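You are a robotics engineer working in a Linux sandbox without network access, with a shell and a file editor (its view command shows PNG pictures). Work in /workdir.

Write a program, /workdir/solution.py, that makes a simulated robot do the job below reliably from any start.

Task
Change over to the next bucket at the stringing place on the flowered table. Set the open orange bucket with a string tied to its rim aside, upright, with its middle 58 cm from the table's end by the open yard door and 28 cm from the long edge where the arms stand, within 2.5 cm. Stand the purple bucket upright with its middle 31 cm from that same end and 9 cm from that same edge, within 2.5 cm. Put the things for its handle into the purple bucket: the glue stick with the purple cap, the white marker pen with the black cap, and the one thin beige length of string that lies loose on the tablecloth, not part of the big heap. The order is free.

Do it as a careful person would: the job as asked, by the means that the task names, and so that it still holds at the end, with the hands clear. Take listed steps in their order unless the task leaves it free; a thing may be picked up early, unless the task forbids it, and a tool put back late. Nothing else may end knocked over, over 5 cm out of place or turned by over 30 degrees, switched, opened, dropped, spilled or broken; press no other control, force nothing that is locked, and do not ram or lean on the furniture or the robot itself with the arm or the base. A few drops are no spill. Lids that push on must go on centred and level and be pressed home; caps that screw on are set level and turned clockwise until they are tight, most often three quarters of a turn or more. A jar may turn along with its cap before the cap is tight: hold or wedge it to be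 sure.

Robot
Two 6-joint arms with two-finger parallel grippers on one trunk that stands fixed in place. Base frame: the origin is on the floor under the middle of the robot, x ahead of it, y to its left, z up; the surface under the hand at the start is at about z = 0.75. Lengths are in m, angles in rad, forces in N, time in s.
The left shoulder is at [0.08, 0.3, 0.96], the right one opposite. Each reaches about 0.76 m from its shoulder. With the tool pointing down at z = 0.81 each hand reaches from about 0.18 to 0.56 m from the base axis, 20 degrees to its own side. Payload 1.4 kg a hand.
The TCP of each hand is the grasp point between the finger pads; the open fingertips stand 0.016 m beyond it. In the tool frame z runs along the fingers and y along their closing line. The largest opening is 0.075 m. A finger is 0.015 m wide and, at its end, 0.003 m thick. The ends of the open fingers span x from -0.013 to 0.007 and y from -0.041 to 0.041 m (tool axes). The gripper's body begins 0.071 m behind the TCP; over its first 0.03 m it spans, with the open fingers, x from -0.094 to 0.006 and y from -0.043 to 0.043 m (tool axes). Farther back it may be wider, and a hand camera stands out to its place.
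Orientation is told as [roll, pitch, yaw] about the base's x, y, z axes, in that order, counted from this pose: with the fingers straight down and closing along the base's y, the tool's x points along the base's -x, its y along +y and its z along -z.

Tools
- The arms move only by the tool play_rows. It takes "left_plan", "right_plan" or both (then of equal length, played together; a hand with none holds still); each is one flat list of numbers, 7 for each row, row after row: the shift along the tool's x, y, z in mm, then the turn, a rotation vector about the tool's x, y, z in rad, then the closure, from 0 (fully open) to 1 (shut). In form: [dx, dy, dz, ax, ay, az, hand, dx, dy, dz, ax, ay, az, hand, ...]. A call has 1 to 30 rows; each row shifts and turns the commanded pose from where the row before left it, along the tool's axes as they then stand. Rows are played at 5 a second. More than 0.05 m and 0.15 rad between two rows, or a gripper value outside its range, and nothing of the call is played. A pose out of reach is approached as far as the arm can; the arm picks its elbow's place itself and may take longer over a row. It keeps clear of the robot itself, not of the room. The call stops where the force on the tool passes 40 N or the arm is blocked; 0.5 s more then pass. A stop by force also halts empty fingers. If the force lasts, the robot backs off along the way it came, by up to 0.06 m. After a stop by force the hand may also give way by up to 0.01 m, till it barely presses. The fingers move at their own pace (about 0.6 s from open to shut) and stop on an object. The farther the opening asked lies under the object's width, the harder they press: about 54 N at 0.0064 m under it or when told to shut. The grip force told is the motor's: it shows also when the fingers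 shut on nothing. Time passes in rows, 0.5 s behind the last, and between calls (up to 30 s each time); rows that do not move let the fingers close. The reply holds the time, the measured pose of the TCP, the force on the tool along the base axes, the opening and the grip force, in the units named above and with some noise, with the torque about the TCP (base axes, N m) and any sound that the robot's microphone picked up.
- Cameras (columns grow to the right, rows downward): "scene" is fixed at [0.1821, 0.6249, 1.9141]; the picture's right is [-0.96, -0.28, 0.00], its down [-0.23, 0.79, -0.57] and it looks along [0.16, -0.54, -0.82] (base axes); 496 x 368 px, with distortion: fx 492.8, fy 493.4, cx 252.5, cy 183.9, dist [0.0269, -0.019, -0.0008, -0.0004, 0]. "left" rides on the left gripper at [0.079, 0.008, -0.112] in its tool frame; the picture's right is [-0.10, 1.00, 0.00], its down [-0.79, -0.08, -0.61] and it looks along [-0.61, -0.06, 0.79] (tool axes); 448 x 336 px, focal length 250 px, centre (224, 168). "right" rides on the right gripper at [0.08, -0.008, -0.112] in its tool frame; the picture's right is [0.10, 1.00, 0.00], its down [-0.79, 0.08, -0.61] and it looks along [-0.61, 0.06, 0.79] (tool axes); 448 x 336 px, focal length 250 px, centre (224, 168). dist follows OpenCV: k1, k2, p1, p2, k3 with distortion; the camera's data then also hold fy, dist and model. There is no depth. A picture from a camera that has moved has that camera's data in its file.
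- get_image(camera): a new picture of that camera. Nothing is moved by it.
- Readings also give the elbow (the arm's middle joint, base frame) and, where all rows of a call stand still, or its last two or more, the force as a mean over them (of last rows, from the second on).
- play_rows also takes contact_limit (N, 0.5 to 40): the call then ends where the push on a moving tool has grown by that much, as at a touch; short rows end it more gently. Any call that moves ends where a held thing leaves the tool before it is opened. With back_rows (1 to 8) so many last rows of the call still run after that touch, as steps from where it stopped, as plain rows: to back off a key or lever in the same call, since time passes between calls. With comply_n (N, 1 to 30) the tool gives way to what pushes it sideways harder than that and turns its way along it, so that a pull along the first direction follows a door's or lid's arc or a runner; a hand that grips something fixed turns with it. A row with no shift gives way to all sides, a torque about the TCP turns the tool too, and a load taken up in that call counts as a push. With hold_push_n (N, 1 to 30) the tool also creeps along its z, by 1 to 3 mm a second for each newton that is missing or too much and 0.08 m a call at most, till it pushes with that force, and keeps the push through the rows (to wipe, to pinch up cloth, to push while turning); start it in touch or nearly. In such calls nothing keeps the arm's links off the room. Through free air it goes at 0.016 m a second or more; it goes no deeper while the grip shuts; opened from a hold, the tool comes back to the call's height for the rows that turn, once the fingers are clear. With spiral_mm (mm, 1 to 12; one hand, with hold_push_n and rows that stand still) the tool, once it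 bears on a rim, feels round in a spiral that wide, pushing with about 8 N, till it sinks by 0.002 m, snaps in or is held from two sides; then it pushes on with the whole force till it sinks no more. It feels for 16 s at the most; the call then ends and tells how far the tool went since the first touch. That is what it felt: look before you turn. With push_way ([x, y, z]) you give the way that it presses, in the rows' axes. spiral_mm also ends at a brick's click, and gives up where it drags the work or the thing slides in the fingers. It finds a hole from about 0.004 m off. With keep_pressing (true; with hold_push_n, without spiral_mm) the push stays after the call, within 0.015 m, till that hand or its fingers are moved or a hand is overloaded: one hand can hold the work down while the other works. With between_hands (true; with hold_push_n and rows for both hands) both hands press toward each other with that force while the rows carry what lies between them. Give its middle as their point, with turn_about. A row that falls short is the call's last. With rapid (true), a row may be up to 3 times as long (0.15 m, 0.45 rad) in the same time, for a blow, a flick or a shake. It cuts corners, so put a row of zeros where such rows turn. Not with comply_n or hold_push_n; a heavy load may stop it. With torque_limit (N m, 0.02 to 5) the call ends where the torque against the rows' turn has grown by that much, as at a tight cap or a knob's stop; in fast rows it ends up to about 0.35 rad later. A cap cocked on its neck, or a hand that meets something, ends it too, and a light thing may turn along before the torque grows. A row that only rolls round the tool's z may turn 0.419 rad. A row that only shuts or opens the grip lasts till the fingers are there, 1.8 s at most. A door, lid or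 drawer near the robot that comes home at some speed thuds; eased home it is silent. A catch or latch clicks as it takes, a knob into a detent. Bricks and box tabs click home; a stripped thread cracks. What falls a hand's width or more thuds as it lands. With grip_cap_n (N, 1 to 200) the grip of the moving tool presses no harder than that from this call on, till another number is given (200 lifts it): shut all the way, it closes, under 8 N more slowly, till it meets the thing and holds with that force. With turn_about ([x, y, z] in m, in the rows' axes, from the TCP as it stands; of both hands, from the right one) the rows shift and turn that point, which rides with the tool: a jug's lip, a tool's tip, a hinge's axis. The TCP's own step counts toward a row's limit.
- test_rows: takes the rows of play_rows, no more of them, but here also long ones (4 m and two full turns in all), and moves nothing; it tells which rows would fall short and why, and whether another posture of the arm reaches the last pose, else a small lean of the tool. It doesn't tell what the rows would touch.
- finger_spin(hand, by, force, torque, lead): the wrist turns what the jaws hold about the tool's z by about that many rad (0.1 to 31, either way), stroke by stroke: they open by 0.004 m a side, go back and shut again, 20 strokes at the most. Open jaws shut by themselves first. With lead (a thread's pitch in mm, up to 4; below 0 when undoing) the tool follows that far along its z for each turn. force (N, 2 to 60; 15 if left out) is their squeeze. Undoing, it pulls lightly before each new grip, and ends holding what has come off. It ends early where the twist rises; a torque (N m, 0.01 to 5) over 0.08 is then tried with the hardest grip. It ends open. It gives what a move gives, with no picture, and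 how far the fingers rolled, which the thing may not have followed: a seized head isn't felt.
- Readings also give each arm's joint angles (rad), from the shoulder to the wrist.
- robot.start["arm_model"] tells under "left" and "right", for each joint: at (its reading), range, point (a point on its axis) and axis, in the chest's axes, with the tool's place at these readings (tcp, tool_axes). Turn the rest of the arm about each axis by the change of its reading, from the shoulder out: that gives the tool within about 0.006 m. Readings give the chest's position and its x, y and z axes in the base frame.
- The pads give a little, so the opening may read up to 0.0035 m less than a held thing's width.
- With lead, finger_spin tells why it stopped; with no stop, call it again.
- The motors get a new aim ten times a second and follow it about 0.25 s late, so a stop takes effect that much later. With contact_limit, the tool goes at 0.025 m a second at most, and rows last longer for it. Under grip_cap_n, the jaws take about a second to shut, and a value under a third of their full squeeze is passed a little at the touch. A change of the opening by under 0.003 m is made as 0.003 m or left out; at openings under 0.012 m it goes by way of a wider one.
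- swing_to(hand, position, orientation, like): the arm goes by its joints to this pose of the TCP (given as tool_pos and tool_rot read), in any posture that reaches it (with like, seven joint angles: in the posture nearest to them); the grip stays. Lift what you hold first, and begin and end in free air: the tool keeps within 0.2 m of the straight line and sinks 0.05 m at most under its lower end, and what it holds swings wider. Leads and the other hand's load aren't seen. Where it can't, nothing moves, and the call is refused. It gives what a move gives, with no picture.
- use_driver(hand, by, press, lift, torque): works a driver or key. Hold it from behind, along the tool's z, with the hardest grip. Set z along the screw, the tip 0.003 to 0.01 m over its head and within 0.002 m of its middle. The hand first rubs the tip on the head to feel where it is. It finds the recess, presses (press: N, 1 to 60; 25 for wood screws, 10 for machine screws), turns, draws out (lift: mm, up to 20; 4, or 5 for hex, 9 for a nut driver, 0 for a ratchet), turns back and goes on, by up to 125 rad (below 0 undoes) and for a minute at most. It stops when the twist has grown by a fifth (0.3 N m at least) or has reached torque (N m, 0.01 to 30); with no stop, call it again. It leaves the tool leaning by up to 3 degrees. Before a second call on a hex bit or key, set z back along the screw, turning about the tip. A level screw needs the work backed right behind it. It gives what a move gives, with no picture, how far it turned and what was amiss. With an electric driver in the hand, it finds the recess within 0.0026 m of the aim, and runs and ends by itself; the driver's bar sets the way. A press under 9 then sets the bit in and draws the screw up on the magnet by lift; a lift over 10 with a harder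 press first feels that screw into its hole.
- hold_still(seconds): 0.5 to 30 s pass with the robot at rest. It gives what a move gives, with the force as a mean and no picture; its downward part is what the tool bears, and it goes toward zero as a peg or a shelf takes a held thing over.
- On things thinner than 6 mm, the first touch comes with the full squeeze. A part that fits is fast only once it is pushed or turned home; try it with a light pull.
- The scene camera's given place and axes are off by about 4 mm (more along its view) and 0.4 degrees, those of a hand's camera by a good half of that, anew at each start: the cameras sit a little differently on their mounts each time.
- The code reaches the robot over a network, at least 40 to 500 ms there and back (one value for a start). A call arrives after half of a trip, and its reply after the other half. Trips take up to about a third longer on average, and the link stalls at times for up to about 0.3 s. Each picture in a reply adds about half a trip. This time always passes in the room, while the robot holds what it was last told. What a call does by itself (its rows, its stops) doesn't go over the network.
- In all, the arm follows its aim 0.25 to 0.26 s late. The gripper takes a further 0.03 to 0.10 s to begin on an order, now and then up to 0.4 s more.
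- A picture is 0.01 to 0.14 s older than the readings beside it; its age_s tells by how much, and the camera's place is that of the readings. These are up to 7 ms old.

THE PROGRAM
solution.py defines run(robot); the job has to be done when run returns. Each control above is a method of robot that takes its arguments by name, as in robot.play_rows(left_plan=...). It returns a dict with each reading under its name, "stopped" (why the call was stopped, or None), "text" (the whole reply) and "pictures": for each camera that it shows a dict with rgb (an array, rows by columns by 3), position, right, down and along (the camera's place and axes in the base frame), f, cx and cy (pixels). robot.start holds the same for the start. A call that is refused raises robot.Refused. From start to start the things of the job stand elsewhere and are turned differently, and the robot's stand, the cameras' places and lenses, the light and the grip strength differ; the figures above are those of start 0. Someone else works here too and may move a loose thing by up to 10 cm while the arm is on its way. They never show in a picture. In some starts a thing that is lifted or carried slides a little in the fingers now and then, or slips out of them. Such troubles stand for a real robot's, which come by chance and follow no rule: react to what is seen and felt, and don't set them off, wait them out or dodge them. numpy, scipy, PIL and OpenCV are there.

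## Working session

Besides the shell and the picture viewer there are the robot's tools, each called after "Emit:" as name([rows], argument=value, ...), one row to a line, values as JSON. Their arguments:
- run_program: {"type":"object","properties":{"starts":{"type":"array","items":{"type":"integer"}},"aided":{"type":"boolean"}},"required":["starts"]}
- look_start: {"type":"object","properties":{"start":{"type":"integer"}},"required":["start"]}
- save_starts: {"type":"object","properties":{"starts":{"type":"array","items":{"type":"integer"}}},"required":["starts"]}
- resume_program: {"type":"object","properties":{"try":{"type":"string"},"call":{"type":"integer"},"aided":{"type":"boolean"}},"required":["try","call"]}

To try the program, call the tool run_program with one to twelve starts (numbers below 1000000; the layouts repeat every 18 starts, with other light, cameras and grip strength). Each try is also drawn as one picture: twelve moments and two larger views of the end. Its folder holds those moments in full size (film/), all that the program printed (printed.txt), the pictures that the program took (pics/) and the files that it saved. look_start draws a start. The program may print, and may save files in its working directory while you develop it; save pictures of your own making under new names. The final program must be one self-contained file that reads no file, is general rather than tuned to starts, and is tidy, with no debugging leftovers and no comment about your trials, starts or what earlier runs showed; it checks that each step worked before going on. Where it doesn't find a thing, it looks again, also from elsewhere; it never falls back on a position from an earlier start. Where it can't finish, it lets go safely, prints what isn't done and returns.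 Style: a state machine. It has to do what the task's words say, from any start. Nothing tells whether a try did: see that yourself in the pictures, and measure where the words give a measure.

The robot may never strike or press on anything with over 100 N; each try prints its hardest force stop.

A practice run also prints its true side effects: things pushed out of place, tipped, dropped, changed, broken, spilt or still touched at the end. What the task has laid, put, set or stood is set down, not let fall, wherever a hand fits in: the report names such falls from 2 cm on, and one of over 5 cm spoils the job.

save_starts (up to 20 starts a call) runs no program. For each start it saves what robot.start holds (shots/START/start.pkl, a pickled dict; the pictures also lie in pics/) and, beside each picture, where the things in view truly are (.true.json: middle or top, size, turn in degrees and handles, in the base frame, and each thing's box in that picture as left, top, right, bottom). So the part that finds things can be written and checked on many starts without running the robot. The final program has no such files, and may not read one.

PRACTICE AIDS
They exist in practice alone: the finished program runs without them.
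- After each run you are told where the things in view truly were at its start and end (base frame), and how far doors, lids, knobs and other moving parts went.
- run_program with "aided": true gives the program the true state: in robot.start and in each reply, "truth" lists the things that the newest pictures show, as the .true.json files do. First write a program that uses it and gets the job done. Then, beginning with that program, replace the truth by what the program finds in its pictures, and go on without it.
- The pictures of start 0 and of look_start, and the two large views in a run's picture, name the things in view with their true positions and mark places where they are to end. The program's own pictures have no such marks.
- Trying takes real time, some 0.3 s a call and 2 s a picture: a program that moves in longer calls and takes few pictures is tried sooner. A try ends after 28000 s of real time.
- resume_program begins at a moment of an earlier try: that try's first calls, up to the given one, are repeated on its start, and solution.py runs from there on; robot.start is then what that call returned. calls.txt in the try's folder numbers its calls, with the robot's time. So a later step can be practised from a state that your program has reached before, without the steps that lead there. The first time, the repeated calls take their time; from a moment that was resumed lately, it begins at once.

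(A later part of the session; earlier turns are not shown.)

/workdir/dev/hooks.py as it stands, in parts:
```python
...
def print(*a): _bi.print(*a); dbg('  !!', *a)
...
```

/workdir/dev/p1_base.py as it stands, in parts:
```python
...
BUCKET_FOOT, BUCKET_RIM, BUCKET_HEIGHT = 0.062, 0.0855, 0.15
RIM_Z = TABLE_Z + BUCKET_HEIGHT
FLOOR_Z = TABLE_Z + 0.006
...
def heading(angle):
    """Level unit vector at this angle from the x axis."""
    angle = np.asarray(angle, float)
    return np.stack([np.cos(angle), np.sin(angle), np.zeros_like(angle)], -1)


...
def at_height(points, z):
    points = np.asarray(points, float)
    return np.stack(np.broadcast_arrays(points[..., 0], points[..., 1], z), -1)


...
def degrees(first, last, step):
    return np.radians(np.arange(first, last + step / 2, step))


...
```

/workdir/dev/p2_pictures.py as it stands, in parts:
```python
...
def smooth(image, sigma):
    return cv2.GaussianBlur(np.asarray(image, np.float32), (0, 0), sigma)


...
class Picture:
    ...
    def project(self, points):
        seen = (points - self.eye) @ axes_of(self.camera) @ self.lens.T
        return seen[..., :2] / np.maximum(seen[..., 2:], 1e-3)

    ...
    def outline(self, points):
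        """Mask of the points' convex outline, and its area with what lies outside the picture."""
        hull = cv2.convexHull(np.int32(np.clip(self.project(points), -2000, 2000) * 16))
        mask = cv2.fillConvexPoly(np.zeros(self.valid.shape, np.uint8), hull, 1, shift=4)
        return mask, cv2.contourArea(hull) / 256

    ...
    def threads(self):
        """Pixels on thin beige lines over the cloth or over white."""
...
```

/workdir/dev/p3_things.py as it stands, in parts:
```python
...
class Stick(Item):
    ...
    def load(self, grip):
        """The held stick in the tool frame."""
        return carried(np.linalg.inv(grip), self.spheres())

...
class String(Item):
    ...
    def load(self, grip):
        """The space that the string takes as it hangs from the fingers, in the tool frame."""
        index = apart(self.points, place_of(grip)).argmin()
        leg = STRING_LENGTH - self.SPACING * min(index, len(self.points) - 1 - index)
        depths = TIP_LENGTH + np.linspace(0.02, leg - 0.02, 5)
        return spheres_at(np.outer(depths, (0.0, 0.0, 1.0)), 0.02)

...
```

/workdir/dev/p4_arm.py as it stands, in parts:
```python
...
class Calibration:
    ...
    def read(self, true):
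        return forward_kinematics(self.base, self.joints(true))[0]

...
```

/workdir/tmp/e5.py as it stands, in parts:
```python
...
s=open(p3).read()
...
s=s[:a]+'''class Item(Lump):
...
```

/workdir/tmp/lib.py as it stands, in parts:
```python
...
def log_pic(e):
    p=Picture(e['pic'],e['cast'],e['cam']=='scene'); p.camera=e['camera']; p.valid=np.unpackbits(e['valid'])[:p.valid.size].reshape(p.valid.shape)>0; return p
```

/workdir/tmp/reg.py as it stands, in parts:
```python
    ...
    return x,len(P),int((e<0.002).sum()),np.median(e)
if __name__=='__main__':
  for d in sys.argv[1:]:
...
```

```bash
cd /workdir && cat dev/p2_pictures.py; cat tmp/t_in2.py; cat tmp/t_in3.py; cat tmp/t_in.py
```

```text
# ---------------------------------------------------------------------------------- pictures

class Grid:
    """A level raster; rows run along x and columns along y."""

    def __init__(self, low, high, pitch):
        self.low, self.pitch = np.array(low[:2], float), pitch
        self.shape = tuple(np.ceil((np.array(high[:2]) - self.low) / pitch).astype(int))

    @classmethod
    def around(cls, point, reach, pitch):
        return cls(point[:2] - reach, point[:2] + reach, pitch)

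    def points(self, cells, z=TABLE_Z):
        return at_height(self.low + np.asarray(cells) * self.pitch, z)

    def all_points(self, z=TABLE_Z):
        return self.points(np.moveaxis(np.indices(self.shape), 0, -1), z)

    def cell(self, point):
        cell = np.round((point[:2] - self.low) / self.pitch).astype(int)
        return tuple(np.clip(cell, 0, np.array(self.shape) - 1))


WORK_AREA = Grid((0.1, -0.75), (1.0, 0.65), 0.002)


def smooth(image, sigma):
    return cv2.GaussianBlur(np.asarray(image, np.float32), (0, 0), sigma)


def peak_of(scores):
    """Place of the highest score, to a fraction of a cell; None if it lies on the border."""
    i, j = np.unravel_index(scores.argmax(), scores.shape)
    if not (0 < i < scores.shape[0] - 1 and 0 < j < scores.shape[1] - 1):
        return None
    lines = np.array([scores[i - 1:i + 2, j], scores[i, j - 1:j + 2]])
    curvature = np.minimum(lines[:, 0] - 2 * lines[:, 1] + lines[:, 2], -1e-9)
    return (i, j) + 0.5 * (lines[:, 0] - lines[:, 2]) / curvature


class Picture:
    """An undistorted picture with its camera's pose, and its colours freed from their cast.

    red is about 0.6 on the cloth's ground and near 0 on white, grey and black things. blue is 0 on
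    the cloth, positive on purple, negative on beige and orange. light is 0 on the cloth's ground.
    """

    def __init__(self, data, cast, is_overview=False):
        self.is_overview = is_overview
        rgb = np.ascontiguousarray(data['rgb'], np.uint8)
        self.lens = np.array([[data['f'], 0.0, data['cx']],
                              [0.0, data.get('fy', data['f']), data['cy']], [0.0, 0.0, 1.0]])
        self.camera = make_pose(data['position'],
                                np.column_stack([data['right'], data['down'], data['along']]))
        self.valid = np.ones(rgb.shape[:2], bool)
        if data.get('dist') is not None:
            maps = cv2.initUndistortRectifyMap(self.lens, np.array(data['dist'], float), None,
                                               self.lens, rgb.shape[1::-1], cv2.CV_32FC1)
            rgb = cv2.remap(rgb, *maps, cv2.INTER_CUBIC, borderMode=cv2.BORDER_REPLICATE)
            self.valid = cv2.remap(np.float32(self.valid), *maps, cv2.INTER_LINEAR) > 0.99
        logs = np.log(smooth(rgb, 0.6) + 4)
        red = logs[..., 0] - logs[..., 1]
        blue = logs[..., 2] - logs[..., 1] - 0.18 * red
        self.ground = (red > 0.32) & (red < 1.0) & (np.abs(blue) < 0.22) & (logs[..., 0] > 3.5)
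        self.cast = cast
        if self.ground.mean() > 0.03:
            self.cast = (np.percentile(red[self.ground], 65) - 0.6, np.median(blue[self.ground]),
                         np.median(logs[..., 0][self.ground]))
        self.red, self.blue, self.light = (
            np.float32(value - part) for value, part in zip((red, blue, logs[..., 0]), self.cast))

    @property
    def eye(self):
        return place_of(self.camera)

    def project(self, points):
        seen = (points - self.eye) @ axes_of(self.camera) @ self.lens.T
        return seen[..., :2] / np.maximum(seen[..., 2:], 1e-3)

    def rays(self, pixels=None):
        if pixels is None:
            pixels = np.moveaxis(np.indices(self.valid.shape)[::-1], 0, -1)
        return at_height(pixels, 1.0) @ (axes_of(self.camera) @ np.linalg.inv(self.lens)).T

    def hit(self, rays, z):
        """Where the rays meet a level plane."""
        return self.eye + rays * ((z - self.eye[2]) / np.minimum(rays[..., 2:], -1e-3))

    def sample(self, image, points):
        """The image's values where these points show; 0 outside the picture."""
        pixels = np.moveaxis(self.project(points)[..., ::-1], -1, 0)
        return ndimage.map_coordinates(np.float32(image), pixels, order=1)

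    def top_view(self, image, grid, z=TABLE_Z):
        plane = np.column_stack([(0, grid.pitch, 0), (grid.pitch, 0, 0),
                                 at_height(grid.low, z) - self.eye])
        return cv2.warpPerspective(np.float32(image), self.lens @ axes_of(self.camera).T @ plane,
                                   (int(grid.shape[1]), int(grid.shape[0])),
                                   flags=cv2.INTER_LINEAR | cv2.WARP_INVERSE_MAP)

    def steep(self, slope):
        """Pixels that show something other than the hand and look down at least this steeply."""
        return self.valid & (unit(self.rays())[..., 2] < -np.sin(slope))

    def covered_by(self, cones):
        """Pixels that show one of these cones."""
        rays = self.rays()[::2, ::2]
        covered = np.zeros(rays.shape[:2], np.uint8)
        for cone in cones:
            for z in TABLE_Z + np.linspace(0.0, cone.height + 0.004, 16):
                covered |= apart(self.hit(rays, z), cone.centre) < cone.radius_at(z) + 0.006
        return cv2.resize(covered, self.valid.shape[::-1]) > 0

    def outline(self, points):
        """Mask of the points' convex outline, and its area with what lies outside the picture."""
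        hull = cv2.convexHull(np.int32(np.clip(self.project(points), -2000, 2000) * 16))
        mask = cv2.fillConvexPoly(np.zeros(self.valid.shape, np.uint8), hull, 1, shift=4)
        return mask, cv2.contourArea(hull) / 256

    def clothness(self):
        excess = np.exp(self.light) - np.exp(self.light - self.red)
        return ramp(excess, 0.05, 0.4) * ramp(np.abs(self.blue), 0.3, 0.18)

    def whiteness(self):
        green = self.light - self.red
        return ramp(green - cv2.blur(green, (61, 61)), 0.1, 0.45) * ramp(self.red, 0.26, 0.14)

    def blackness(self):
        shortfall = cv2.morphologyEx(self.light, cv2.MORPH_BLACKHAT, np.ones((41, 41)))
        return ramp(shortfall, 0.4, 0.85) * ramp(self.red, 0.45, 0.3) * ramp(self.blue, -0.3, -0.2)

    def black_beside_white(self):
        """Pixels of broad black next to broad white: a sharper step than a shadow makes."""
        green = cv2.morphologyEx(self.light - self.red, cv2.MORPH_CLOSE, np.ones((6, 6)))
        green = cv2.morphologyEx(green, cv2.MORPH_OPEN, np.ones((5, 5)))
        return (cv2.dilate(green, np.ones((11, 11))) - green > 0.9) & (self.purpleness() < 0.2)

    def purpleness(self):
        return ramp(self.blue, 0.15, 0.3) * ramp(self.red, 0.05, 0.2)

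    def orangeness(self):
        return ramp(self.blue, -0.3, -0.5) * ramp(self.red, 0.5, 0.75)

    def greenness(self):
        return ramp(self.red, -0.05, -0.2)

    def beigeness(self):
        return ramp(self.blue, -0.17, -0.3) * ramp(self.red, 0.6, 0.48)

    def threads(self):
        """Pixels on thin beige lines over the cloth or over white."""
        blue = smooth(self.blue, 1.2)
        xx, xy, yy = (cv2.Sobel(blue, cv2.CV_32F, *order) / 4 for order in ((2, 0), (1, 1), (0, 2)))
        ridge = (xx + yy) / 2 + np.hypot((xx - yy) / 2, xy) - np.hypot(*np.gradient(blue)) / 2
        noise = np.median(np.abs(xx[self.valid]))
        labels = ndimage.label(ridge > max(0.009, 3 * noise), np.ones((3, 3)))[0]
        strong = np.unique(labels[ridge > max(0.018, 6 * noise)])
        coloured = np.abs(cv2.medianBlur(np.uint8(np.clip(128 + 200 * self.blue, 0, 255)), 13) - 128.0)
        plain = cv2.erode(np.uint8((coloured < 34) & self.valid), np.ones((9, 9))) > 0
        return np.isin(labels, strong[strong > 0]) & plain

    def circles(self, radius, z):
        """Centres of the level, white-edged circles of this size and height, the best first."""
        grid = WORK_AREA
        seen = cv2.erode(np.float32(self.top_view(self.steep(0.3), grid, z) > 0.99), np.ones((5, 5)))
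        slopes = np.gradient(smooth(self.top_view(self.light - self.red, grid, z), 0.7))
        strength = seen / np.sqrt(slopes[0]**2 + slopes[1]**2 + 0.05**2)
        white = self.top_view(ramp(self.red, 0.3, 0.18) * ramp(np.abs(self.blue), 0.3, 0.18), grid, z)
        size = int(radius / grid.pitch) + 4
        offsets = np.mgrid[-size:size + 1, -size:size + 1] * grid.pitch
        beyond = np.hypot(*offsets) - radius

        def mean(image, weights, total):
            return cv2.filter2D(np.float32(image), -1, weights / total.sum(),
                                borderType=cv2.BORDER_CONSTANT)

        ring, disc = np.exp(-0.5 * (beyond / 0.0015)**2), np.float32(beyond < -0.004)
        edge = -sum(mean(slope * strength, ring * offset / radius, ring)
                    for slope, offset in zip(slopes, offsets))
        scores = edge / np.maximum(mean(seen, ring, ring), 0.55)
        scores *= mean(white * seen, disc, disc) > 0.75 * mean(seen, disc, disc)
        centres = []
        while scores.max() > 0.4 and (peak := peak_of(scores)) is not None:
            centres.append(grid.points(peak))
            cv2.circle(scores, tuple(int(v) for v in peak[::-1]), int(1.5 * size), 0.0, -1)
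        return centres


class ClothMap:
    """The tablecloth's pattern from above, as the scene camera has seen it."""

    PATCH = 12

    def __init__(self):
        self.pattern = np.zeros(WORK_AREA.shape, np.float32)
        self.known = np.zeros(WORK_AREA.shape, bool)

    def add(self, picture, hidden):
        fresh = ~self.known
        self.pattern[fresh] = picture.top_view(picture.red, WORK_AREA)[fresh]
        self.known |= picture.top_view(picture.steep(0.4) & ~hidden, WORK_AREA) > 0.99

    def matches(self, picture, usable, search, stride):
        """Pairs of places: where patches of the picture seem to lie, and where they do lie."""
        half, wide = self.PATCH, self.PATCH + search
        view = picture.top_view(smooth(picture.red, 1.0), WORK_AREA)
        size = (2 * half + 1,) * 2
        usable = (self.known & (cv2.blur(picture.top_view(usable, WORK_AREA), size) > 0.99)
                  & (cv2.blur(picture.top_view(picture.ground, WORK_AREA), size) > 0.3))
        seeming, true = [], []
        for i, j in np.argwhere(usable[wide:-wide:stride, wide:-wide:stride]) * stride + wide:
            patch = view[i - half:i + half + 1, j - half:j + half + 1]
            scores = cv2.matchTemplate(self.pattern[i - wide:i + wide + 1, j - wide:j + wide + 1],
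                                       patch, cv2.TM_CCOEFF_NORMED)
            peak = peak_of(scores)
            if peak is not None and scores.max() > 0.75 and patch.std() > 0.03:
                seeming.append((i, j))
                true.append(peak + (i - search, j - search))
        return [WORK_AREA.points(np.reshape(cells, (-1, 2))) for cells in (seeming, true)]

    def locate(self, picture, tool, doubt, mount):
        """The nudge from a guess at the tool's pose to its true pose, and the doubt left; or None.

        A doubt is the covariance of a nudge.
        """
        def misses(nudge):
            camera = nudged(tool, nudge) @ mount
            rays = sights @ axes_of(camera).T
            spots = place_of(camera) + rays * (TABLE_Z - place_of(camera)[2]) / rays[:, 2:]
            return (spots - true)[:, :2]

        def residuals(nudge, scale):
            miss = misses(nudge)
            weight = 1 / np.hypot(1.0, norm(miss) / scale) / (0.0003 * np.sqrt(len(miss) + 30))
            return np.r_[(miss * weight[:, None]).ravel(), firmness @ nudge]

        nudge, firmness = np.zeros(6), np.linalg.inv(np.linalg.cholesky(doubt))
        picture.camera = tool @ mount
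        usable = picture.steep(0.45)
        for search, stride, scales in ((24, 10, (0.03, 0.008, 0.003)), (6, 8, (0.003, 0.0015))):
            picture.camera = nudged(tool, nudge) @ mount
            seeming, true = self.matches(picture, usable, search, stride)
            if len(true) < 10:
                return None
            sights = (seeming - picture.eye) @ axes_of(picture.camera)
            for scale in scales:
                fit = least_squares(residuals, nudge, args=(scale,), x_scale='jac')
                nudge = fit.x
        agreeing = true[norm(misses(nudge)) < 0.0025, :2]
        if len(agreeing) < max(12, 0.5 * len(true)) or norm(agreeing.std(0)) < 0.03:
            return None
        return nudge, np.linalg.inv(fit.jac.T @ fit.jac)


class Mount:
    """Where a hand camera sits on its tool, refined by how its pictures show the open fingers."""

    # Outline of a finger: x, y beyond half the gap, z, and the way out of the finger in y and z.
    FINGER = np.array([(0.001, 0.0004, 0.016, -1, 0), (-0.006, 0.0, 0.014, -1, 0),
                       (-0.014, 0.0006, 0.008, -1, 0), (-0.025, 0.0011, -0.003, -1, 0),
                       (-0.04, 0.0015, -0.022, -1, 0), (0.005, 0.0043, 0.013, 1, 0),
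                       (0.005, 0.0055, 0.006, 1, 0), (0.005, 0.0069, -0.002, 1, 0),
                       (0.005, 0.0095, -0.012, 1, 0), (0.005, 0.0144, -0.024, 1, 0),
                       (0.005, 0.0188, -0.034, 1, 0), (0.005, 0.002, 0.016, 0, 1.5),
                       (0.005, 0.003, 0.016, 0, 1.5)])
    FINGER_ROOT = np.array([(0.005, 0.035, -0.053), (0.005, 0.0, -0.053), (-0.06, 0.0, -0.05),
                            (-0.06, 0.035, -0.053)])
    RAIL = np.column_stack(combinations((-0.09, 0.003), (-0.05, 0.05), (-0.085, -0.052)))

    def __init__(self, given):
        self.given = given
        across = np.linspace(-0.006, 0.006, 13)
        self.trials = np.column_stack(combinations(across, across, np.linspace(-0.016, 0.016, 27)))
        self.scores = -norm(self.trials / (0.006, 0.006, 0.012))**2

    @property
    def pose(self):
        return shifted(self.given, axes_of(self.given) @ self.trials[self.scores.argmax()])

    @staticmethod
    def on_finger(points, gap, side):
        return (points + (0.0, gap / 2, 0.0)) * (1, side, 1)

    def learn(self, picture, gap):
        picture.camera = self.given
        step = 0.0008 * np.column_stack([np.zeros(len(self.FINGER)), self.FINGER[:, 3:]])
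        shifts = (self.trials @ axes_of(self.given).T)[:, None]
        for side in (-1, 1):
            outside, inside = (
                picture.sample(picture.light, self.on_finger(edge, gap, side) - shifts)
                for edge in (self.FINGER[:, :3] + step, self.FINGER[:, :3] - step))
            self.scores += np.clip(outside - inside, -0.2, 1.0).sum(-1)

    def mask_hand(self, picture, gap):
        picture.camera = self.pose
        hand = picture.outline(self.RAIL)[0]
        for side in (-1, 1):
            for part in (self.FINGER[:, :3], np.r_[self.FINGER[(4, 10), :3], self.FINGER_ROOT]):
                hand |= picture.outline(self.on_finger(part, gap, side))[0]
        picture.valid &= cv2.dilate(hand, np.ones((9, 9))) == 0


exec(open('/workdir/tmp/lib.py').read())
D=pickle.load(open('tmp/in.pkl','rb')); r=Room(); R={}
for x in D:
    p=log_pic(x['e']); ring=x['c']+(BUCKET_RIM-0.008)*heading(degrees(0,350,10))
    op=(p.outline(at_height(ring,RIM_Z))[0]>0)&p.valid
    steep=-unit(at_height(x['c'],RIM_Z)-p.eye)[2]
    g=cv2.morphologyEx(p.light-p.red,cv2.MORPH_CLOSE,np.ones((6,6))); g=cv2.morphologyEx(g,cv2.MORPH_OPEN,np.ones((5,5)))
    o=cv2.erode(np.uint8(op),np.ones((11,11)))>0
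    step=(cv2.dilate(g,np.ones((11,11)))-g)*o*(p.purpleness()<0.2)
    v=np.sort(step.ravel())[::-1]
    R.setdefault('marker' in x['inside'],[]).append((x['d'][8:].replace('_start','')+':'+str(x['i']),x['tag'][0],round(float(steep),2),round(float(v[30]),2)))
print(*[str(a).replace(' ','') for a in sorted(R[True],key=lambda a:a[-1])[:16]])
print(*[str(a).replace(' ','') for a in sorted(R[False],key=lambda a:-a[-1])[:12]])
exec(open('/workdir/tmp/lib.py').read())
D=pickle.load(open('tmp/in.pkl','rb')); ims=[]
for a in sys.argv[1:]:
    s,i=a.split(':'); x=[x for x in D if x['d'].endswith('start'+s) and x['i']==int(i)][0]
    p=log_pic(x['e']); c=p.project(at_height(x['c'],0.83)).astype(int); im=np.pad(x['e']['pic']['rgb'],((150,150),(150,150),(0,0)))[c[1]+30:c[1]+270,c[0]+30:c[0]+270].copy()
    cv2.putText(im,a,(4,16),0,.5,(255,255,0),1); ims.append(im)
cv2.imwrite('tmp/v.png',np.vstack([np.hstack(ims[k:k+5]) for k in range(0,len(ims),5)])[...,::-1])
exec(open('/workdir/tmp/lib.py').read())
import re
out=[]
for d in sorted(glob.glob('runs/01[246789]*')):
    j,r,L=job_from(d); txt=open(d+'/dbg.txt').read().split('\n'); inside=set(); st={}
    for l in txt:
        m=re.match(r'CHECK_ITEM (\w+)',l)
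        if m: inside.add(m.group(1))
        m=re.search(r'pic (\d+) ',l)
        if m: st[int(m.group(1))]=set(inside)
    T={}
    for i,e in enumerate(L['log']):
        T.update({t['name']:t for t in e['truth'] if t.get('tilt')!=180})
        if e['cam']=='scene' or e['tag'] not in('CHECK_ITEM','FIND_ITEM'): continue
        p=log_pic(e); c0=np.array(T['paper bucket']['centre'])
        C=[c for c in p.circles(BUCKET_RIM,RIM_Z) if apart(c,c0)<0.04]
        if not C or T['paper bucket']['centre'][2]<0.8: continue
        out.append(dict(d=d,i=i,tag=e['tag'],inside=st[i],c=C[0],e=e))
pickle.dump(out,open('tmp/in.pkl','wb')); print(len(out))
```

```bash
cd /workdir && python tmp/t_in3.py 39:16 39:17 39:18 41:14 41:15 41:16 43:15 43:16 43:17 36:15; cat tmp/lib.py
```

```text
import sys,time,pickle,glob,json; sys.path.insert(0,'tmp')
for f in('p1_base','p2_pictures','p3_things','p4_arm','p5_job'):
    try: exec(open(f'/workdir/dev/{f}.py').read())
    except FileNotFoundError: pass
C0=(0,0,4.8)
def rp(st,h): return make_pose(st[h+'_tool_pos'],Rotation.from_euler('xyz',st[h+'_tool_rot']).as_matrix()@FINGERS_DOWN)
def old_log(d):
    L=pickle.load(open('runs/'+d+'/log.pkl','rb')); cm=ClothMap()
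    for e in L['log'][::-1]:
        if e['cam']=='scene': cm.add(Picture(e['pic'],C0),np.zeros(e['pic']['rgb'].shape[:2],bool)); break
    M={h:Mount(np.linalg.inv(rp(L['start'],h))@Picture(L['start']['pictures'][h],C0).camera) for h in('left','right')}
    err={h:np.zeros(6) for h in M}
    for e in L['log']:
        h=e['cam']; p=Picture(e['pic'],C0)
        if h!='scene':
            read=p.camera@np.linalg.inv(M[h].given); gap=e['state'][h+'_finger_gap']
            if gap>0.07: M[h].learn(p,gap)
            M[h].mask_hand(p,gap)
            T=cm.locate(p,nudged(read,err[h]),np.repeat((0.004,0.015) if err[h].any() else (0.012,0.06),3),M[h].pose)
            if T is not None: err[h]=difference(read,T)
            p.camera=nudged(read,err[h])@M[h].pose
        yield e,p
class Fake:
    class Refused(Exception): pass
    def __init__(s,start): s.start=start
def job_for(n=7):
    st=pickle.load(open(f'/workdir/shots/{n}/start.pkl','rb'))
    return Job(Fake(st))
def mm(v): return '-' if v is None else np.round(np.asarray(v)*1000).astype(int).tolist()
def att_of(P): return np.round(np.degrees(Rotation.from_matrix(axes_of(P)@FINGERS_DOWN).as_euler('xyz')[::-1]*(1,-1,1)),1).tolist()
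def job_from(d,line=None):
    import re
    L=pickle.load(open(d+'/log.pkl','rb')); j=Job(Fake(L['start'])); r=j.room
    r.table.corner=L['corner']; r.table.yaw=L['yaw']; r.heap.balls=L['heap']
    r.stacks=[Cone(c,BUCKET_RIM+0.005,BUCKET_FOOT,STACK_HEIGHT) for c in L['stacks']]
    for n,v in re.findall(r'([OPSGM])\[([-0-9,]+)\]',line or ''):
        t=dict(zip('OPSMG',r.buckets+r.items))[n]; t.centre=np.array(eval(v))/1000
        if n=='S': t.points=t.centre+np.outer(np.linspace(-.1,.1,21),[1,0,0])
        if n=='G': t.axis=UP
        if n=='M': t.axis=np.array([1.,0,0])
    return j,r,L
def log_pic(e):
    p=Picture(e['pic'],e['cast'],e['cam']=='scene'); p.camera=e['camera']; p.valid=np.unpackbits(e['valid'])[:p.valid.size].reshape(p.valid.shape)>0; return pTraceback (most recent call last):
  File "/workdir/tmp/t_in3.py", line 4, in <module>
    s,i=a.split(':'); x=[x for x in D if x['d'].endswith('start'+s) and x['i']==int(i)][0]
                        ~~~~~~~~~~~~~~~~~~~~~~~~~~~~~~~~~~~~~~~~~~~~~~~~~~~~~~~~~~~~~~~^^^
IndexError: list index out of range
```

View /workdir/tmp/v.png

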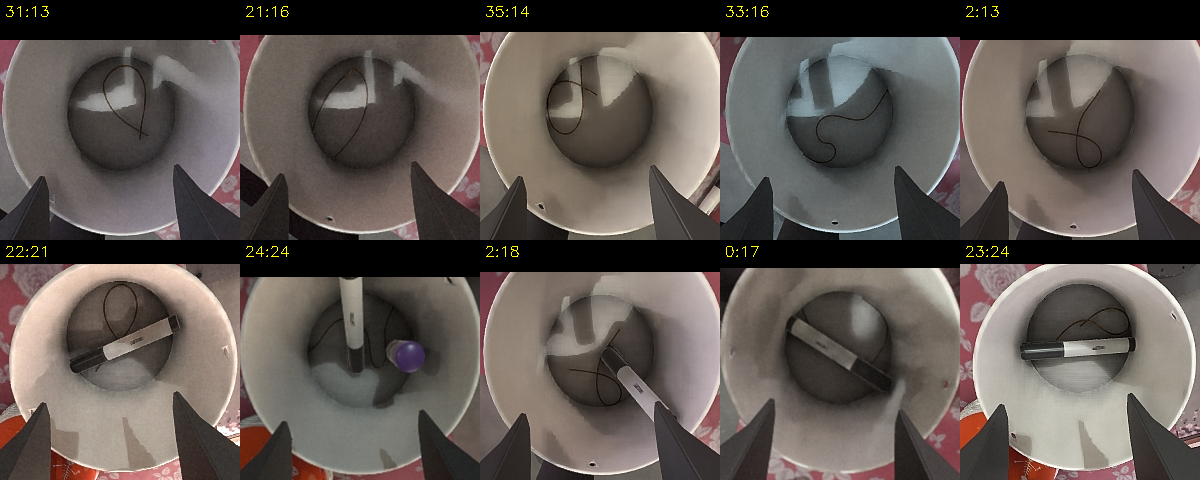

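```bash
cd /workdir && python - <<'E'
import pickle
D=pickle.load(open('tmp/in.pkl','rb'))
from collections import defaultdict
R=defaultdict(list)
for x in D: R[x['d'][5:]].append(f"{x['i']}{x['tag'][0]}{''.join(sorted(k[0] for k in x['inside']))}")
for k,v in R.items(): print(k,*v)
E
```

```text
012_start0 13Cl 17Clm 22Cglm
012_start1 16Cl 20Clm 24Cglm
012_start12 13Cl 17Clm 21Cglm
012_start14 13Cl 14Cl 15Cl 17Fl 18Fl 24Cl 28Clm 32Cglm
012_start2 13Cl 18Clm 22Cglm
012_start7 17Cl 21Clm 25Cglm
014_start21 20Cl 28Clm 32Cglm
014_start22 17Cl 21Clm 25Cglm
014_start23 40Cl 47Clm 51Cglm
014_start24 14Cl 20Clm 24Cglm
014_start26 14Cl 21Clm 25Cglm
014_start27 13Cl 17Clm 21Cglm
014_start28 26Cl 30Clm 34Cglm
014_start29 13Cl 18Clm 22Cglm
014_start31 13Cl 18Clm 22Cglm
014_start33 16Cl 21Clm 28Cglm
014_start34 13Cl 15Fl 16Fl 24Clm 42Cglm
014_start35 14Cl 18Clm 22Cglm
016_start35 14Cl 18Clm 22Cglm
017_start21 16Cl 24Clm 28Cglm
017_start23 19Cl 24Clm 28Cglm
017_start28 17Cl 21Clm 25Cglm
017_start34 14Cl 18Fl 19Fl 23Cgl
018_start2 13Cl 14Cl 15Cl 17Fl 18Fl 24Cl 28Fl 35Clm 39Flm 40Flm 42Flm 43Flm 44Flm 45Flm 47Flm 50Flm 61Flm 62Flm 64Flm 65Flm 66Flm 67Flm 69Flm 72Flm
018_start21 16Cl 17Cl 18Cl 20Fl 21Fl 23Fl 24Fl 25Fl 30Cl 38Fl 39Fl 48Clm 52Flm 53Flm 60Cglm
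018_start34 13Cl 14Cl 15Cl 17Fl 18Fl 20Fl 21Fl 22Fl 23Fl 28Cl 30Fl 31Fl 32Fl 33Fl 35Fl 39Fl 40Fl 42Fl 43Fl 50Clm 54Flm 55Flm 62Cglm
019_start36 13Cl 17Clm 21Cglm
019_start37 17Cl 24Clm 28Cglm
019_start38 15Cl 20Clm 24Cglm
019_start39 16Cl 17Cl 18Cl 20Fl 21Fl 25Cl 28Fl 29Fl 32Fl 39Clm 43Cglm
019_start40 13Cl 17Clm 21Cglm
019_start41 14Cl 15Cl 16Cl 18Fl 19Fl 21Fl 22Fl 23Fl 24Fl 27Fl 40Fl 41Fl 43Fl 44Fl 45Fl 46Fl 49Fl 66Clm 70Cglm
019_start42 13Cl 15Fl 17Fl 18Fl 20Fl 27Clm 31Cglm
019_start43 15Cl 16Cl 17Cl 19Fl 20Fl 22Fl 23Fl 24Fl 28Fl 30Fl 41Fl 42Fl 44Fl 45Fl 46Fl 50Fl 52Fl 66Clm 70Cglm
019_start44 13Cl 17Clm 21Cglm
019_start45 13Cl 17Clm 21Cglm
```

```bash
cd /workdir && python tmp/t_in3.py 39:16 39:17 39:18 41:14 41:15 41:16 43:15 43:16 43:17 42:13 && python - <<'E'
import cv2
im=cv2.imread('/workdir/tmp/v.png'); cv2.imwrite('/workdir/tmp/v.png',cv2.resize(im,None,fx=1.4,fy=1.4,interpolation=cv2.INTER_CUBIC))
E
```

```text
(no output)
```

View /workdir/tmp/v.png

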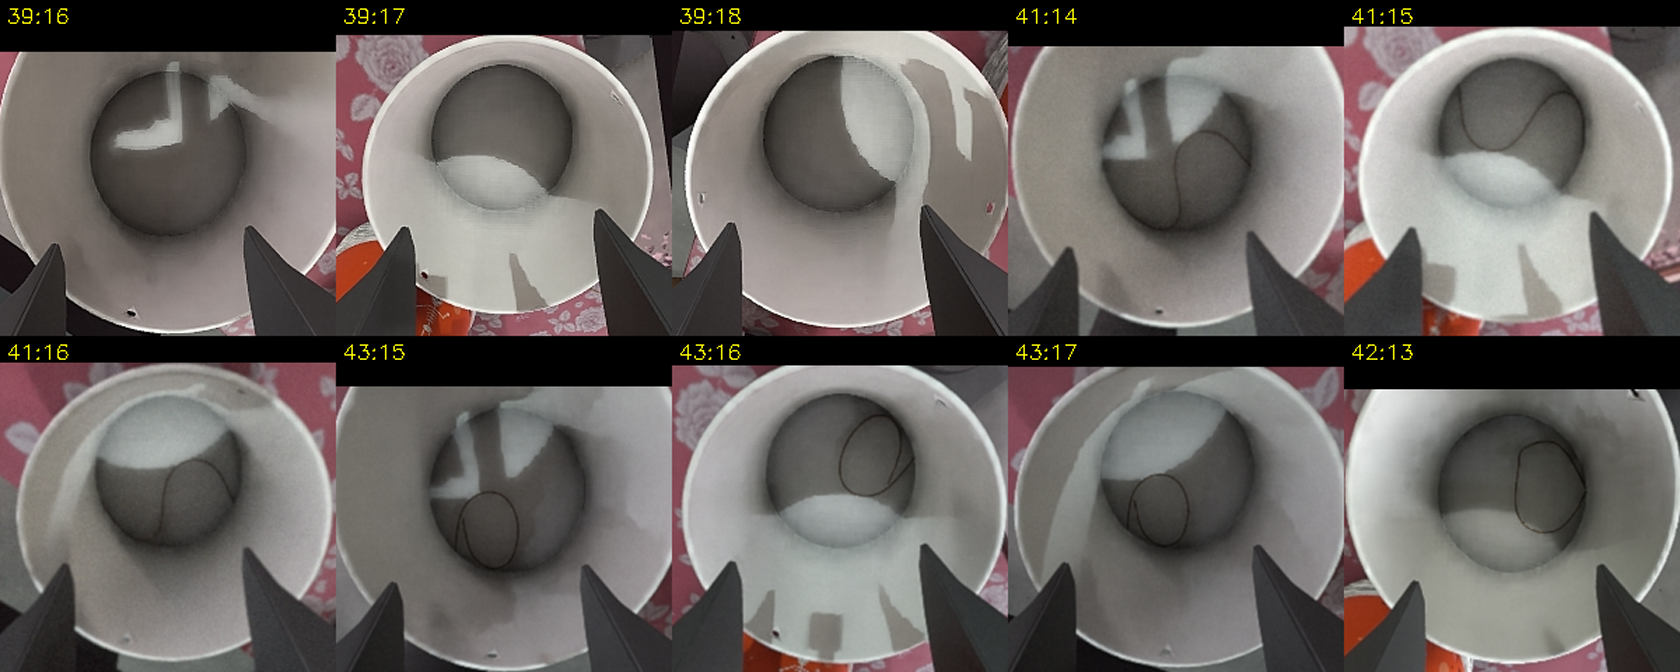

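```bash
cd /workdir && cat > tmp/t_in4.py <<'E'
exec(open('/workdir/tmp/lib.py').read())
D=pickle.load(open('tmp/in.pkl','rb')); R={}
def feat(x):
    p=log_pic(x['e'])
    ring=heading(degrees(0,350,10))
    op=(p.outline(at_height(x['c']+(BUCKET_RIM-0.008)*ring,RIM_Z))[0]>0)&p.valid
    fl=(p.outline(at_height(x['c']+(BUCKET_FOOT-0.006)*ring,FLOOR_Z))[0]>0)&op
    g=smooth(p.light,0.8)
    xx,xy,yy=(cv2.Sobel(g,cv2.CV_32F,*o)/4 for o in((2,0),(1,1),(0,2)))
    ridge=(xx+yy)/2+np.hypot((xx-yy)/2,xy)-np.hypot(*np.gradient(g))/2
    bh=cv2.morphologyEx(p.light,cv2.MORPH_BLACKHAT,np.ones((5,5)))
    return p,op,fl,ridge,bh
if __name__=='__main__':
  out=[]
  for x in D:
    p,op,fl,ridge,bh=feat(x)
    def long(m):
        lab,n=ndimage.label(m&fl,np.ones((3,3))); s=np.bincount(lab.ravel())[1:]
        return int(s[s>=20].sum())
    out.append((x['d'][5:].replace('_start','_'),x['i'],x['tag'][0]+''.join(sorted(k[0] for k in x['inside'])),int((p.threads()&op).sum()),long((ridge>0.015)&(bh>0.08)),long((ridge>0.03)&(bh>0.12))))
  last=None
  for o in out:
    if o[0]!=last: print('\n'+o[0],end=': '); last=o[0]
    print(f'{o[1]}{o[2]}={o[3]}/{o[4]}/{o[5]}',end=' ')
E
python tmp/t_in4.py; grep -n "BUCKET_FOOT\|FLOOR_Z" dev/p1_base.py
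```

```text
012_0: 13Cl=250/206/191 17Clm=70/371/296 22Cglm=49/533/378 
012_1: 16Cl=171/213/193 20Clm=106/536/448 24Cglm=151/624/486 
012_12: 13Cl=255/149/137 17Clm=216/555/396 21Cglm=208/506/363 
012_14: 13Cl=0/0/0 14Cl=0/0/0 15Cl=0/0/0 17Fl=0/0/0 18Fl=0/0/0 24Cl=124/183/144 28Clm=115/364/282 32Cglm=145/422/257 
012_2: 13Cl=260/222/207 18Clm=251/325/194 22Cglm=184/364/213 
012_7: 17Cl=268/251/212 21Clm=146/447/249 25Cglm=146/464/260 
014_21: 20Cl=230/254/206 28Clm=120/533/448 32Cglm=172/680/550 
014_22: 17Cl=279/246/211 21Clm=294/542/390 25Cglm=142/579/448 
014_23: 40Cl=261/244/226 47Clm=181/403/234 51Cglm=112/396/237 
014_24: 14Cl=251/284/254 20Clm=163/285/203 24Cglm=208/375/254 
014_26: 14Cl=201/96/84 21Clm=217/576/446 25Cglm=155/703/426 
014_27: 13Cl=249/166/151 17Clm=144/429/272 21Cglm=148/384/271 
014_28: 26Cl=225/237/208 30Clm=174/501/310 34Cglm=149/520/361 
014_29: 13Cl=74/192/166 18Clm=54/206/133 22Cglm=142/297/166 
014_31: 13Cl=261/297/273 18Clm=175/637/582 22Cglm=44/636/496 
014_33: 16Cl=228/210/193 21Clm=37/420/330 28Cglm=75/439/292 
014_34: 13Cl=167/182/155 15Fl=116/147/124 16Fl=63/127/52 24Clm=79/434/217 42Cglm=190/453/251 
014_35: 14Cl=294/158/127 18Clm=246/393/273 22Cglm=186/274/114 
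016_35: 14Cl=317/155/139 18Clm=308/407/308 22Cglm=131/243/144 
017_21: 16Cl=265/224/201 24Clm=186/609/477 28Cglm=142/676/444 
017_23: 19Cl=258/208/196 24Clm=257/630/445 28Cglm=134/643/446 
017_28: 17Cl=180/200/183 21Clm=162/483/371 25Cglm=162/545/367 
017_34: 14Cl=278/181/163 18Fl=231/194/179 19Fl=9/0/0 23Cgl=100/192/137 
018_2: 13Cl=5/0/0 14Cl=0/0/0 15Cl=0/0/0 17Fl=7/0/0 18Fl=5/0/0 24Cl=253/212/189 28Fl=246/209/192 35Clm=204/355/308 39Flm=207/351/288 40Flm=203/417/301 42Flm=0/88/21 43Flm=0/0/0 44Flm=0/158/96 45Flm=5/65/34 47Flm=0/0/0 50Flm=0/0/0 61Flm=206/349/276 62Flm=213/410/275 64Flm=0/59/0 65Flm=0/0/0 66Flm=0/0/0 67Flm=0/0/0 69Flm=0/0/0 72Flm=0/0/0 
018_21: 16Cl=30/0/0 17Cl=0/0/0 18Cl=0/0/0 20Fl=0/0/0 21Fl=0/0/0 23Fl=0/0/0 24Fl=0/0/0 25Fl=0/0/0 30Cl=213/234/214 38Fl=170/216/197 39Fl=154/205/181 48Clm=241/600/364 52Flm=190/474/214 53Flm=209/428/281 60Cglm=319/539/289 
018_34: 13Cl=0/0/0 14Cl=0/0/0 15Cl=0/0/0 17Fl=0/0/0 18Fl=0/0/0 20Fl=0/0/0 21Fl=0/0/0 22Fl=0/0/0 23Fl=5/0/0 28Cl=215/230/207 30Fl=0/0/0 31Fl=0/0/0 32Fl=0/0/0 33Fl=0/42/31 35Fl=0/0/0 39Fl=224/218/183 40Fl=253/256/222 42Fl=0/0/0 43Fl=0/0/0 50Clm=35/266/120 54Flm=246/235/189 55Flm=255/347/270 62Cglm=87/294/161 
019_36: 13Cl=115/120/62 17Clm=188/691/467 21Cglm=198/691/422 
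019_37: 17Cl=186/282/244 24Clm=175/413/302 28Cglm=155/562/344 
019_38: 15Cl=153/179/139 20Clm=119/228/127 24Cglm=69/314/166 
019_39: 16Cl=0/0/0 17Cl=0/0/0 18Cl=0/0/0 20Fl=0/0/0 21Fl=0/0/0 25Cl=321/174/165 28Fl=0/0/0 29Fl=0/0/0 32Fl=0/0/0 39Clm=31/533/426 43Cglm=163/670/511 
019_40: 13Cl=212/178/166 17Clm=167/512/405 21Cglm=161/562/477 
019_41: 14Cl=0/145/102 15Cl=0/176/88 16Cl=0/140/94 18Fl=0/140/106 19Fl=0/122/67 21Fl=0/85/78 22Fl=0/130/113 23Fl=0/0/0 24Fl=0/0/0 27Fl=0/0/0 40Fl=0/148/99 41Fl=0/143/82 43Fl=0/104/94 44Fl=0/78/51 45Fl=0/0/0 46Fl=0/0/0 49Fl=0/0/0 66Clm=45/508/322 70Cglm=67/584/367 
019_42: 13Cl=114/193/154 15Fl=137/208/192 17Fl=5/0/0 18Fl=5/0/0 20Fl=0/0/0 27Clm=96/252/184 31Cglm=136/427/245 
019_43: 15Cl=17/215/166 16Cl=60/226/184 17Cl=45/184/132 19Fl=0/188/152 20Fl=0/203/160 22Fl=6/110/74 23Fl=0/54/48 24Fl=0/0/0 28Fl=0/0/0 30Fl=0/0/0 41Fl=0/176/150 42Fl=23/211/173 44Fl=0/110/74 45Fl=6/54/24 46Fl=0/0/0 50Fl=0/0/0 52Fl=0/0/0 66Clm=119/493/343 70Cglm=114/528/378 
019_44: 13Cl=165/116/105 17Clm=76/489/321 21Cglm=66/560/357 
019_45: 13Cl=294/192/170 17Clm=75/472/252 21Cglm=56/441/228 28:BUCKET_FOOT, BUCKET_RIM, BUCKET_HEIGHT = 0.062, 0.0855, 0.15
30:FLOOR_Z = TABLE_Z + 0.006
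```

```bash
cd /workdir && cat > tmp/t_in5.py <<'E'
exec(open('/workdir/tmp/lib.py').read())
D=pickle.load(open('tmp/in.pkl','rb'))
def mask(x):
    p=log_pic(x['e']); ring=heading(degrees(0,350,10))
    op=(p.outline(at_height(x['c']+(BUCKET_RIM-0.008)*ring,RIM_Z))[0]>0)&p.valid
    fl=(p.outline(at_height(x['c']+(BUCKET_FOOT-0.006)*ring,FLOOR_Z))[0]>0)&op
    filled=cv2.morphologyEx(p.light,cv2.MORPH_CLOSE,np.ones((5,5)))
    plain=cv2.morphologyEx(filled,cv2.MORPH_GRADIENT,np.ones((7,7)))<0.25
    m=(filled-p.light>0.08)&plain&fl
    lab,n=ndimage.label(m,np.ones((3,3)))
    keep=[k+1 for k,s in enumerate(ndimage.find_objects(lab)) if np.hypot(s[0].stop-s[0].start,s[1].stop-s[1].start)>18]
    return p,np.isin(lab,keep)
last=None; ims=[]
for x in D:
    p,m=mask(x); k=x['d'][5:].replace('_start','_'); t=x['tag'][0]+''.join(sorted(k[0] for k in x['inside']))
    if k!=last: print('\n'+k,end=': '); last=k
    print(f"{x['i']}{t}={m.sum()}",end=' ')
    if t=='Cglm':
        c=p.project(at_height(x['c'],FLOOR_Z)).astype(int); im=x['e']['pic']['rgb'].copy(); im[m]=(0,255,0)
        ims.append(np.pad(im,((150,150),(150,150),(0,0)))[c[1]+70:c[1]+230,c[0]+70:c[0]+230])
ims=ims[:32]+[ims[0]*0]*(32-len(ims))
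cv2.imwrite('tmp/v.png',np.vstack([np.hstack(ims[k:k+8]) for k in range(0,32,8)])[...,::-1])
E
python tmp/t_in5.py
```

```text
012_0: 13Cl=233 17Clm=0 22Cglm=0 
012_1: 16Cl=156 20Clm=36 24Cglm=30 
012_12: 13Cl=74 17Clm=138 21Cglm=48 
012_14: 13Cl=0 14Cl=0 15Cl=0 17Fl=0 18Fl=0 24Cl=268 28Clm=74 32Cglm=0 
012_2: 13Cl=242 18Clm=191 22Cglm=49 
012_7: 17Cl=205 21Clm=107 25Cglm=135 
014_21: 20Cl=286 28Clm=74 32Cglm=41 
014_22: 17Cl=292 21Clm=131 25Cglm=25 
014_23: 40Cl=301 47Clm=0 51Cglm=0 
014_24: 14Cl=372 20Clm=172 24Cglm=137 
014_26: 14Cl=124 21Clm=110 25Cglm=78 
014_27: 13Cl=166 17Clm=56 21Cglm=128 
014_28: 26Cl=272 30Clm=49 34Cglm=42 
014_29: 13Cl=219 18Clm=58 22Cglm=63 
014_31: 13Cl=280 18Clm=247 22Cglm=97 
014_33: 16Cl=232 21Clm=0 28Cglm=0 
014_34: 13Cl=204 15Fl=150 16Fl=175 24Clm=0 42Cglm=108 
014_35: 14Cl=64 18Clm=37 22Cglm=55 
016_35: 14Cl=60 18Clm=46 22Cglm=117 
017_21: 16Cl=160 24Clm=176 28Cglm=79 
017_23: 19Cl=194 24Clm=255 28Cglm=0 
017_28: 17Cl=266 21Clm=44 25Cglm=71 
017_34: 14Cl=254 18Fl=249 19Fl=0 23Cgl=201 
018_2: 13Cl=0 14Cl=0 15Cl=0 17Fl=0 18Fl=0 24Cl=210 28Fl=243 35Clm=85 39Flm=85 40Flm=117 42Flm=0 43Flm=0 44Flm=0 45Flm=0 47Flm=0 50Flm=0 61Flm=76 62Flm=107 64Flm=0 65Flm=0 66Flm=0 67Flm=0 69Flm=0 72Flm=0 
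018_21: 16Cl=0 17Cl=0 18Cl=0 20Fl=0 21Fl=0 23Fl=0 24Fl=0 25Fl=0 30Cl=297 38Fl=254 39Fl=269 48Clm=108 52Flm=80 53Flm=121 60Cglm=114 
018_34: 13Cl=0 14Cl=0 15Cl=0 17Fl=0 18Fl=0 20Fl=0 21Fl=0 22Fl=0 23Fl=0 28Cl=304 30Fl=0 31Fl=0 32Fl=0 33Fl=65 35Fl=0 39Fl=192 40Fl=310 42Fl=0 43Fl=0 50Clm=251 54Flm=213 55Flm=234 62Cglm=72 
019_36: 13Cl=68 17Clm=78 21Cglm=61 
019_37: 17Cl=323 24Clm=89 28Cglm=145 
019_38: 15Cl=211 20Clm=132 24Cglm=0 
019_39: 16Cl=0 17Cl=0 18Cl=0 20Fl=0 21Fl=0 25Cl=205 28Fl=0 29Fl=0 32Fl=0 39Clm=68 43Cglm=111 
019_40: 13Cl=170 17Clm=0 21Cglm=35 
019_41: 14Cl=193 15Cl=222 16Cl=171 18Fl=175 19Fl=140 21Fl=141 22Fl=171 23Fl=0 24Fl=0 27Fl=0 40Fl=172 41Fl=151 43Fl=154 44Fl=66 45Fl=0 46Fl=0 49Fl=0 66Clm=193 70Cglm=0 
019_42: 13Cl=156 15Fl=163 17Fl=0 18Fl=0 20Fl=0 27Clm=0 31Cglm=0 
019_43: 15Cl=249 16Cl=255 17Cl=166 19Fl=171 20Fl=242 22Fl=139 23Fl=60 24Fl=0 28Fl=0 30Fl=0 41Fl=123 42Fl=224 44Fl=111 45Fl=0 46Fl=0 50Fl=0 52Fl=0 66Clm=152 70Cglm=85 
019_44: 13Cl=144 17Clm=133 21Cglm=101 
019_45: 13Cl=213 17Clm=52 21Cglm=51 
```

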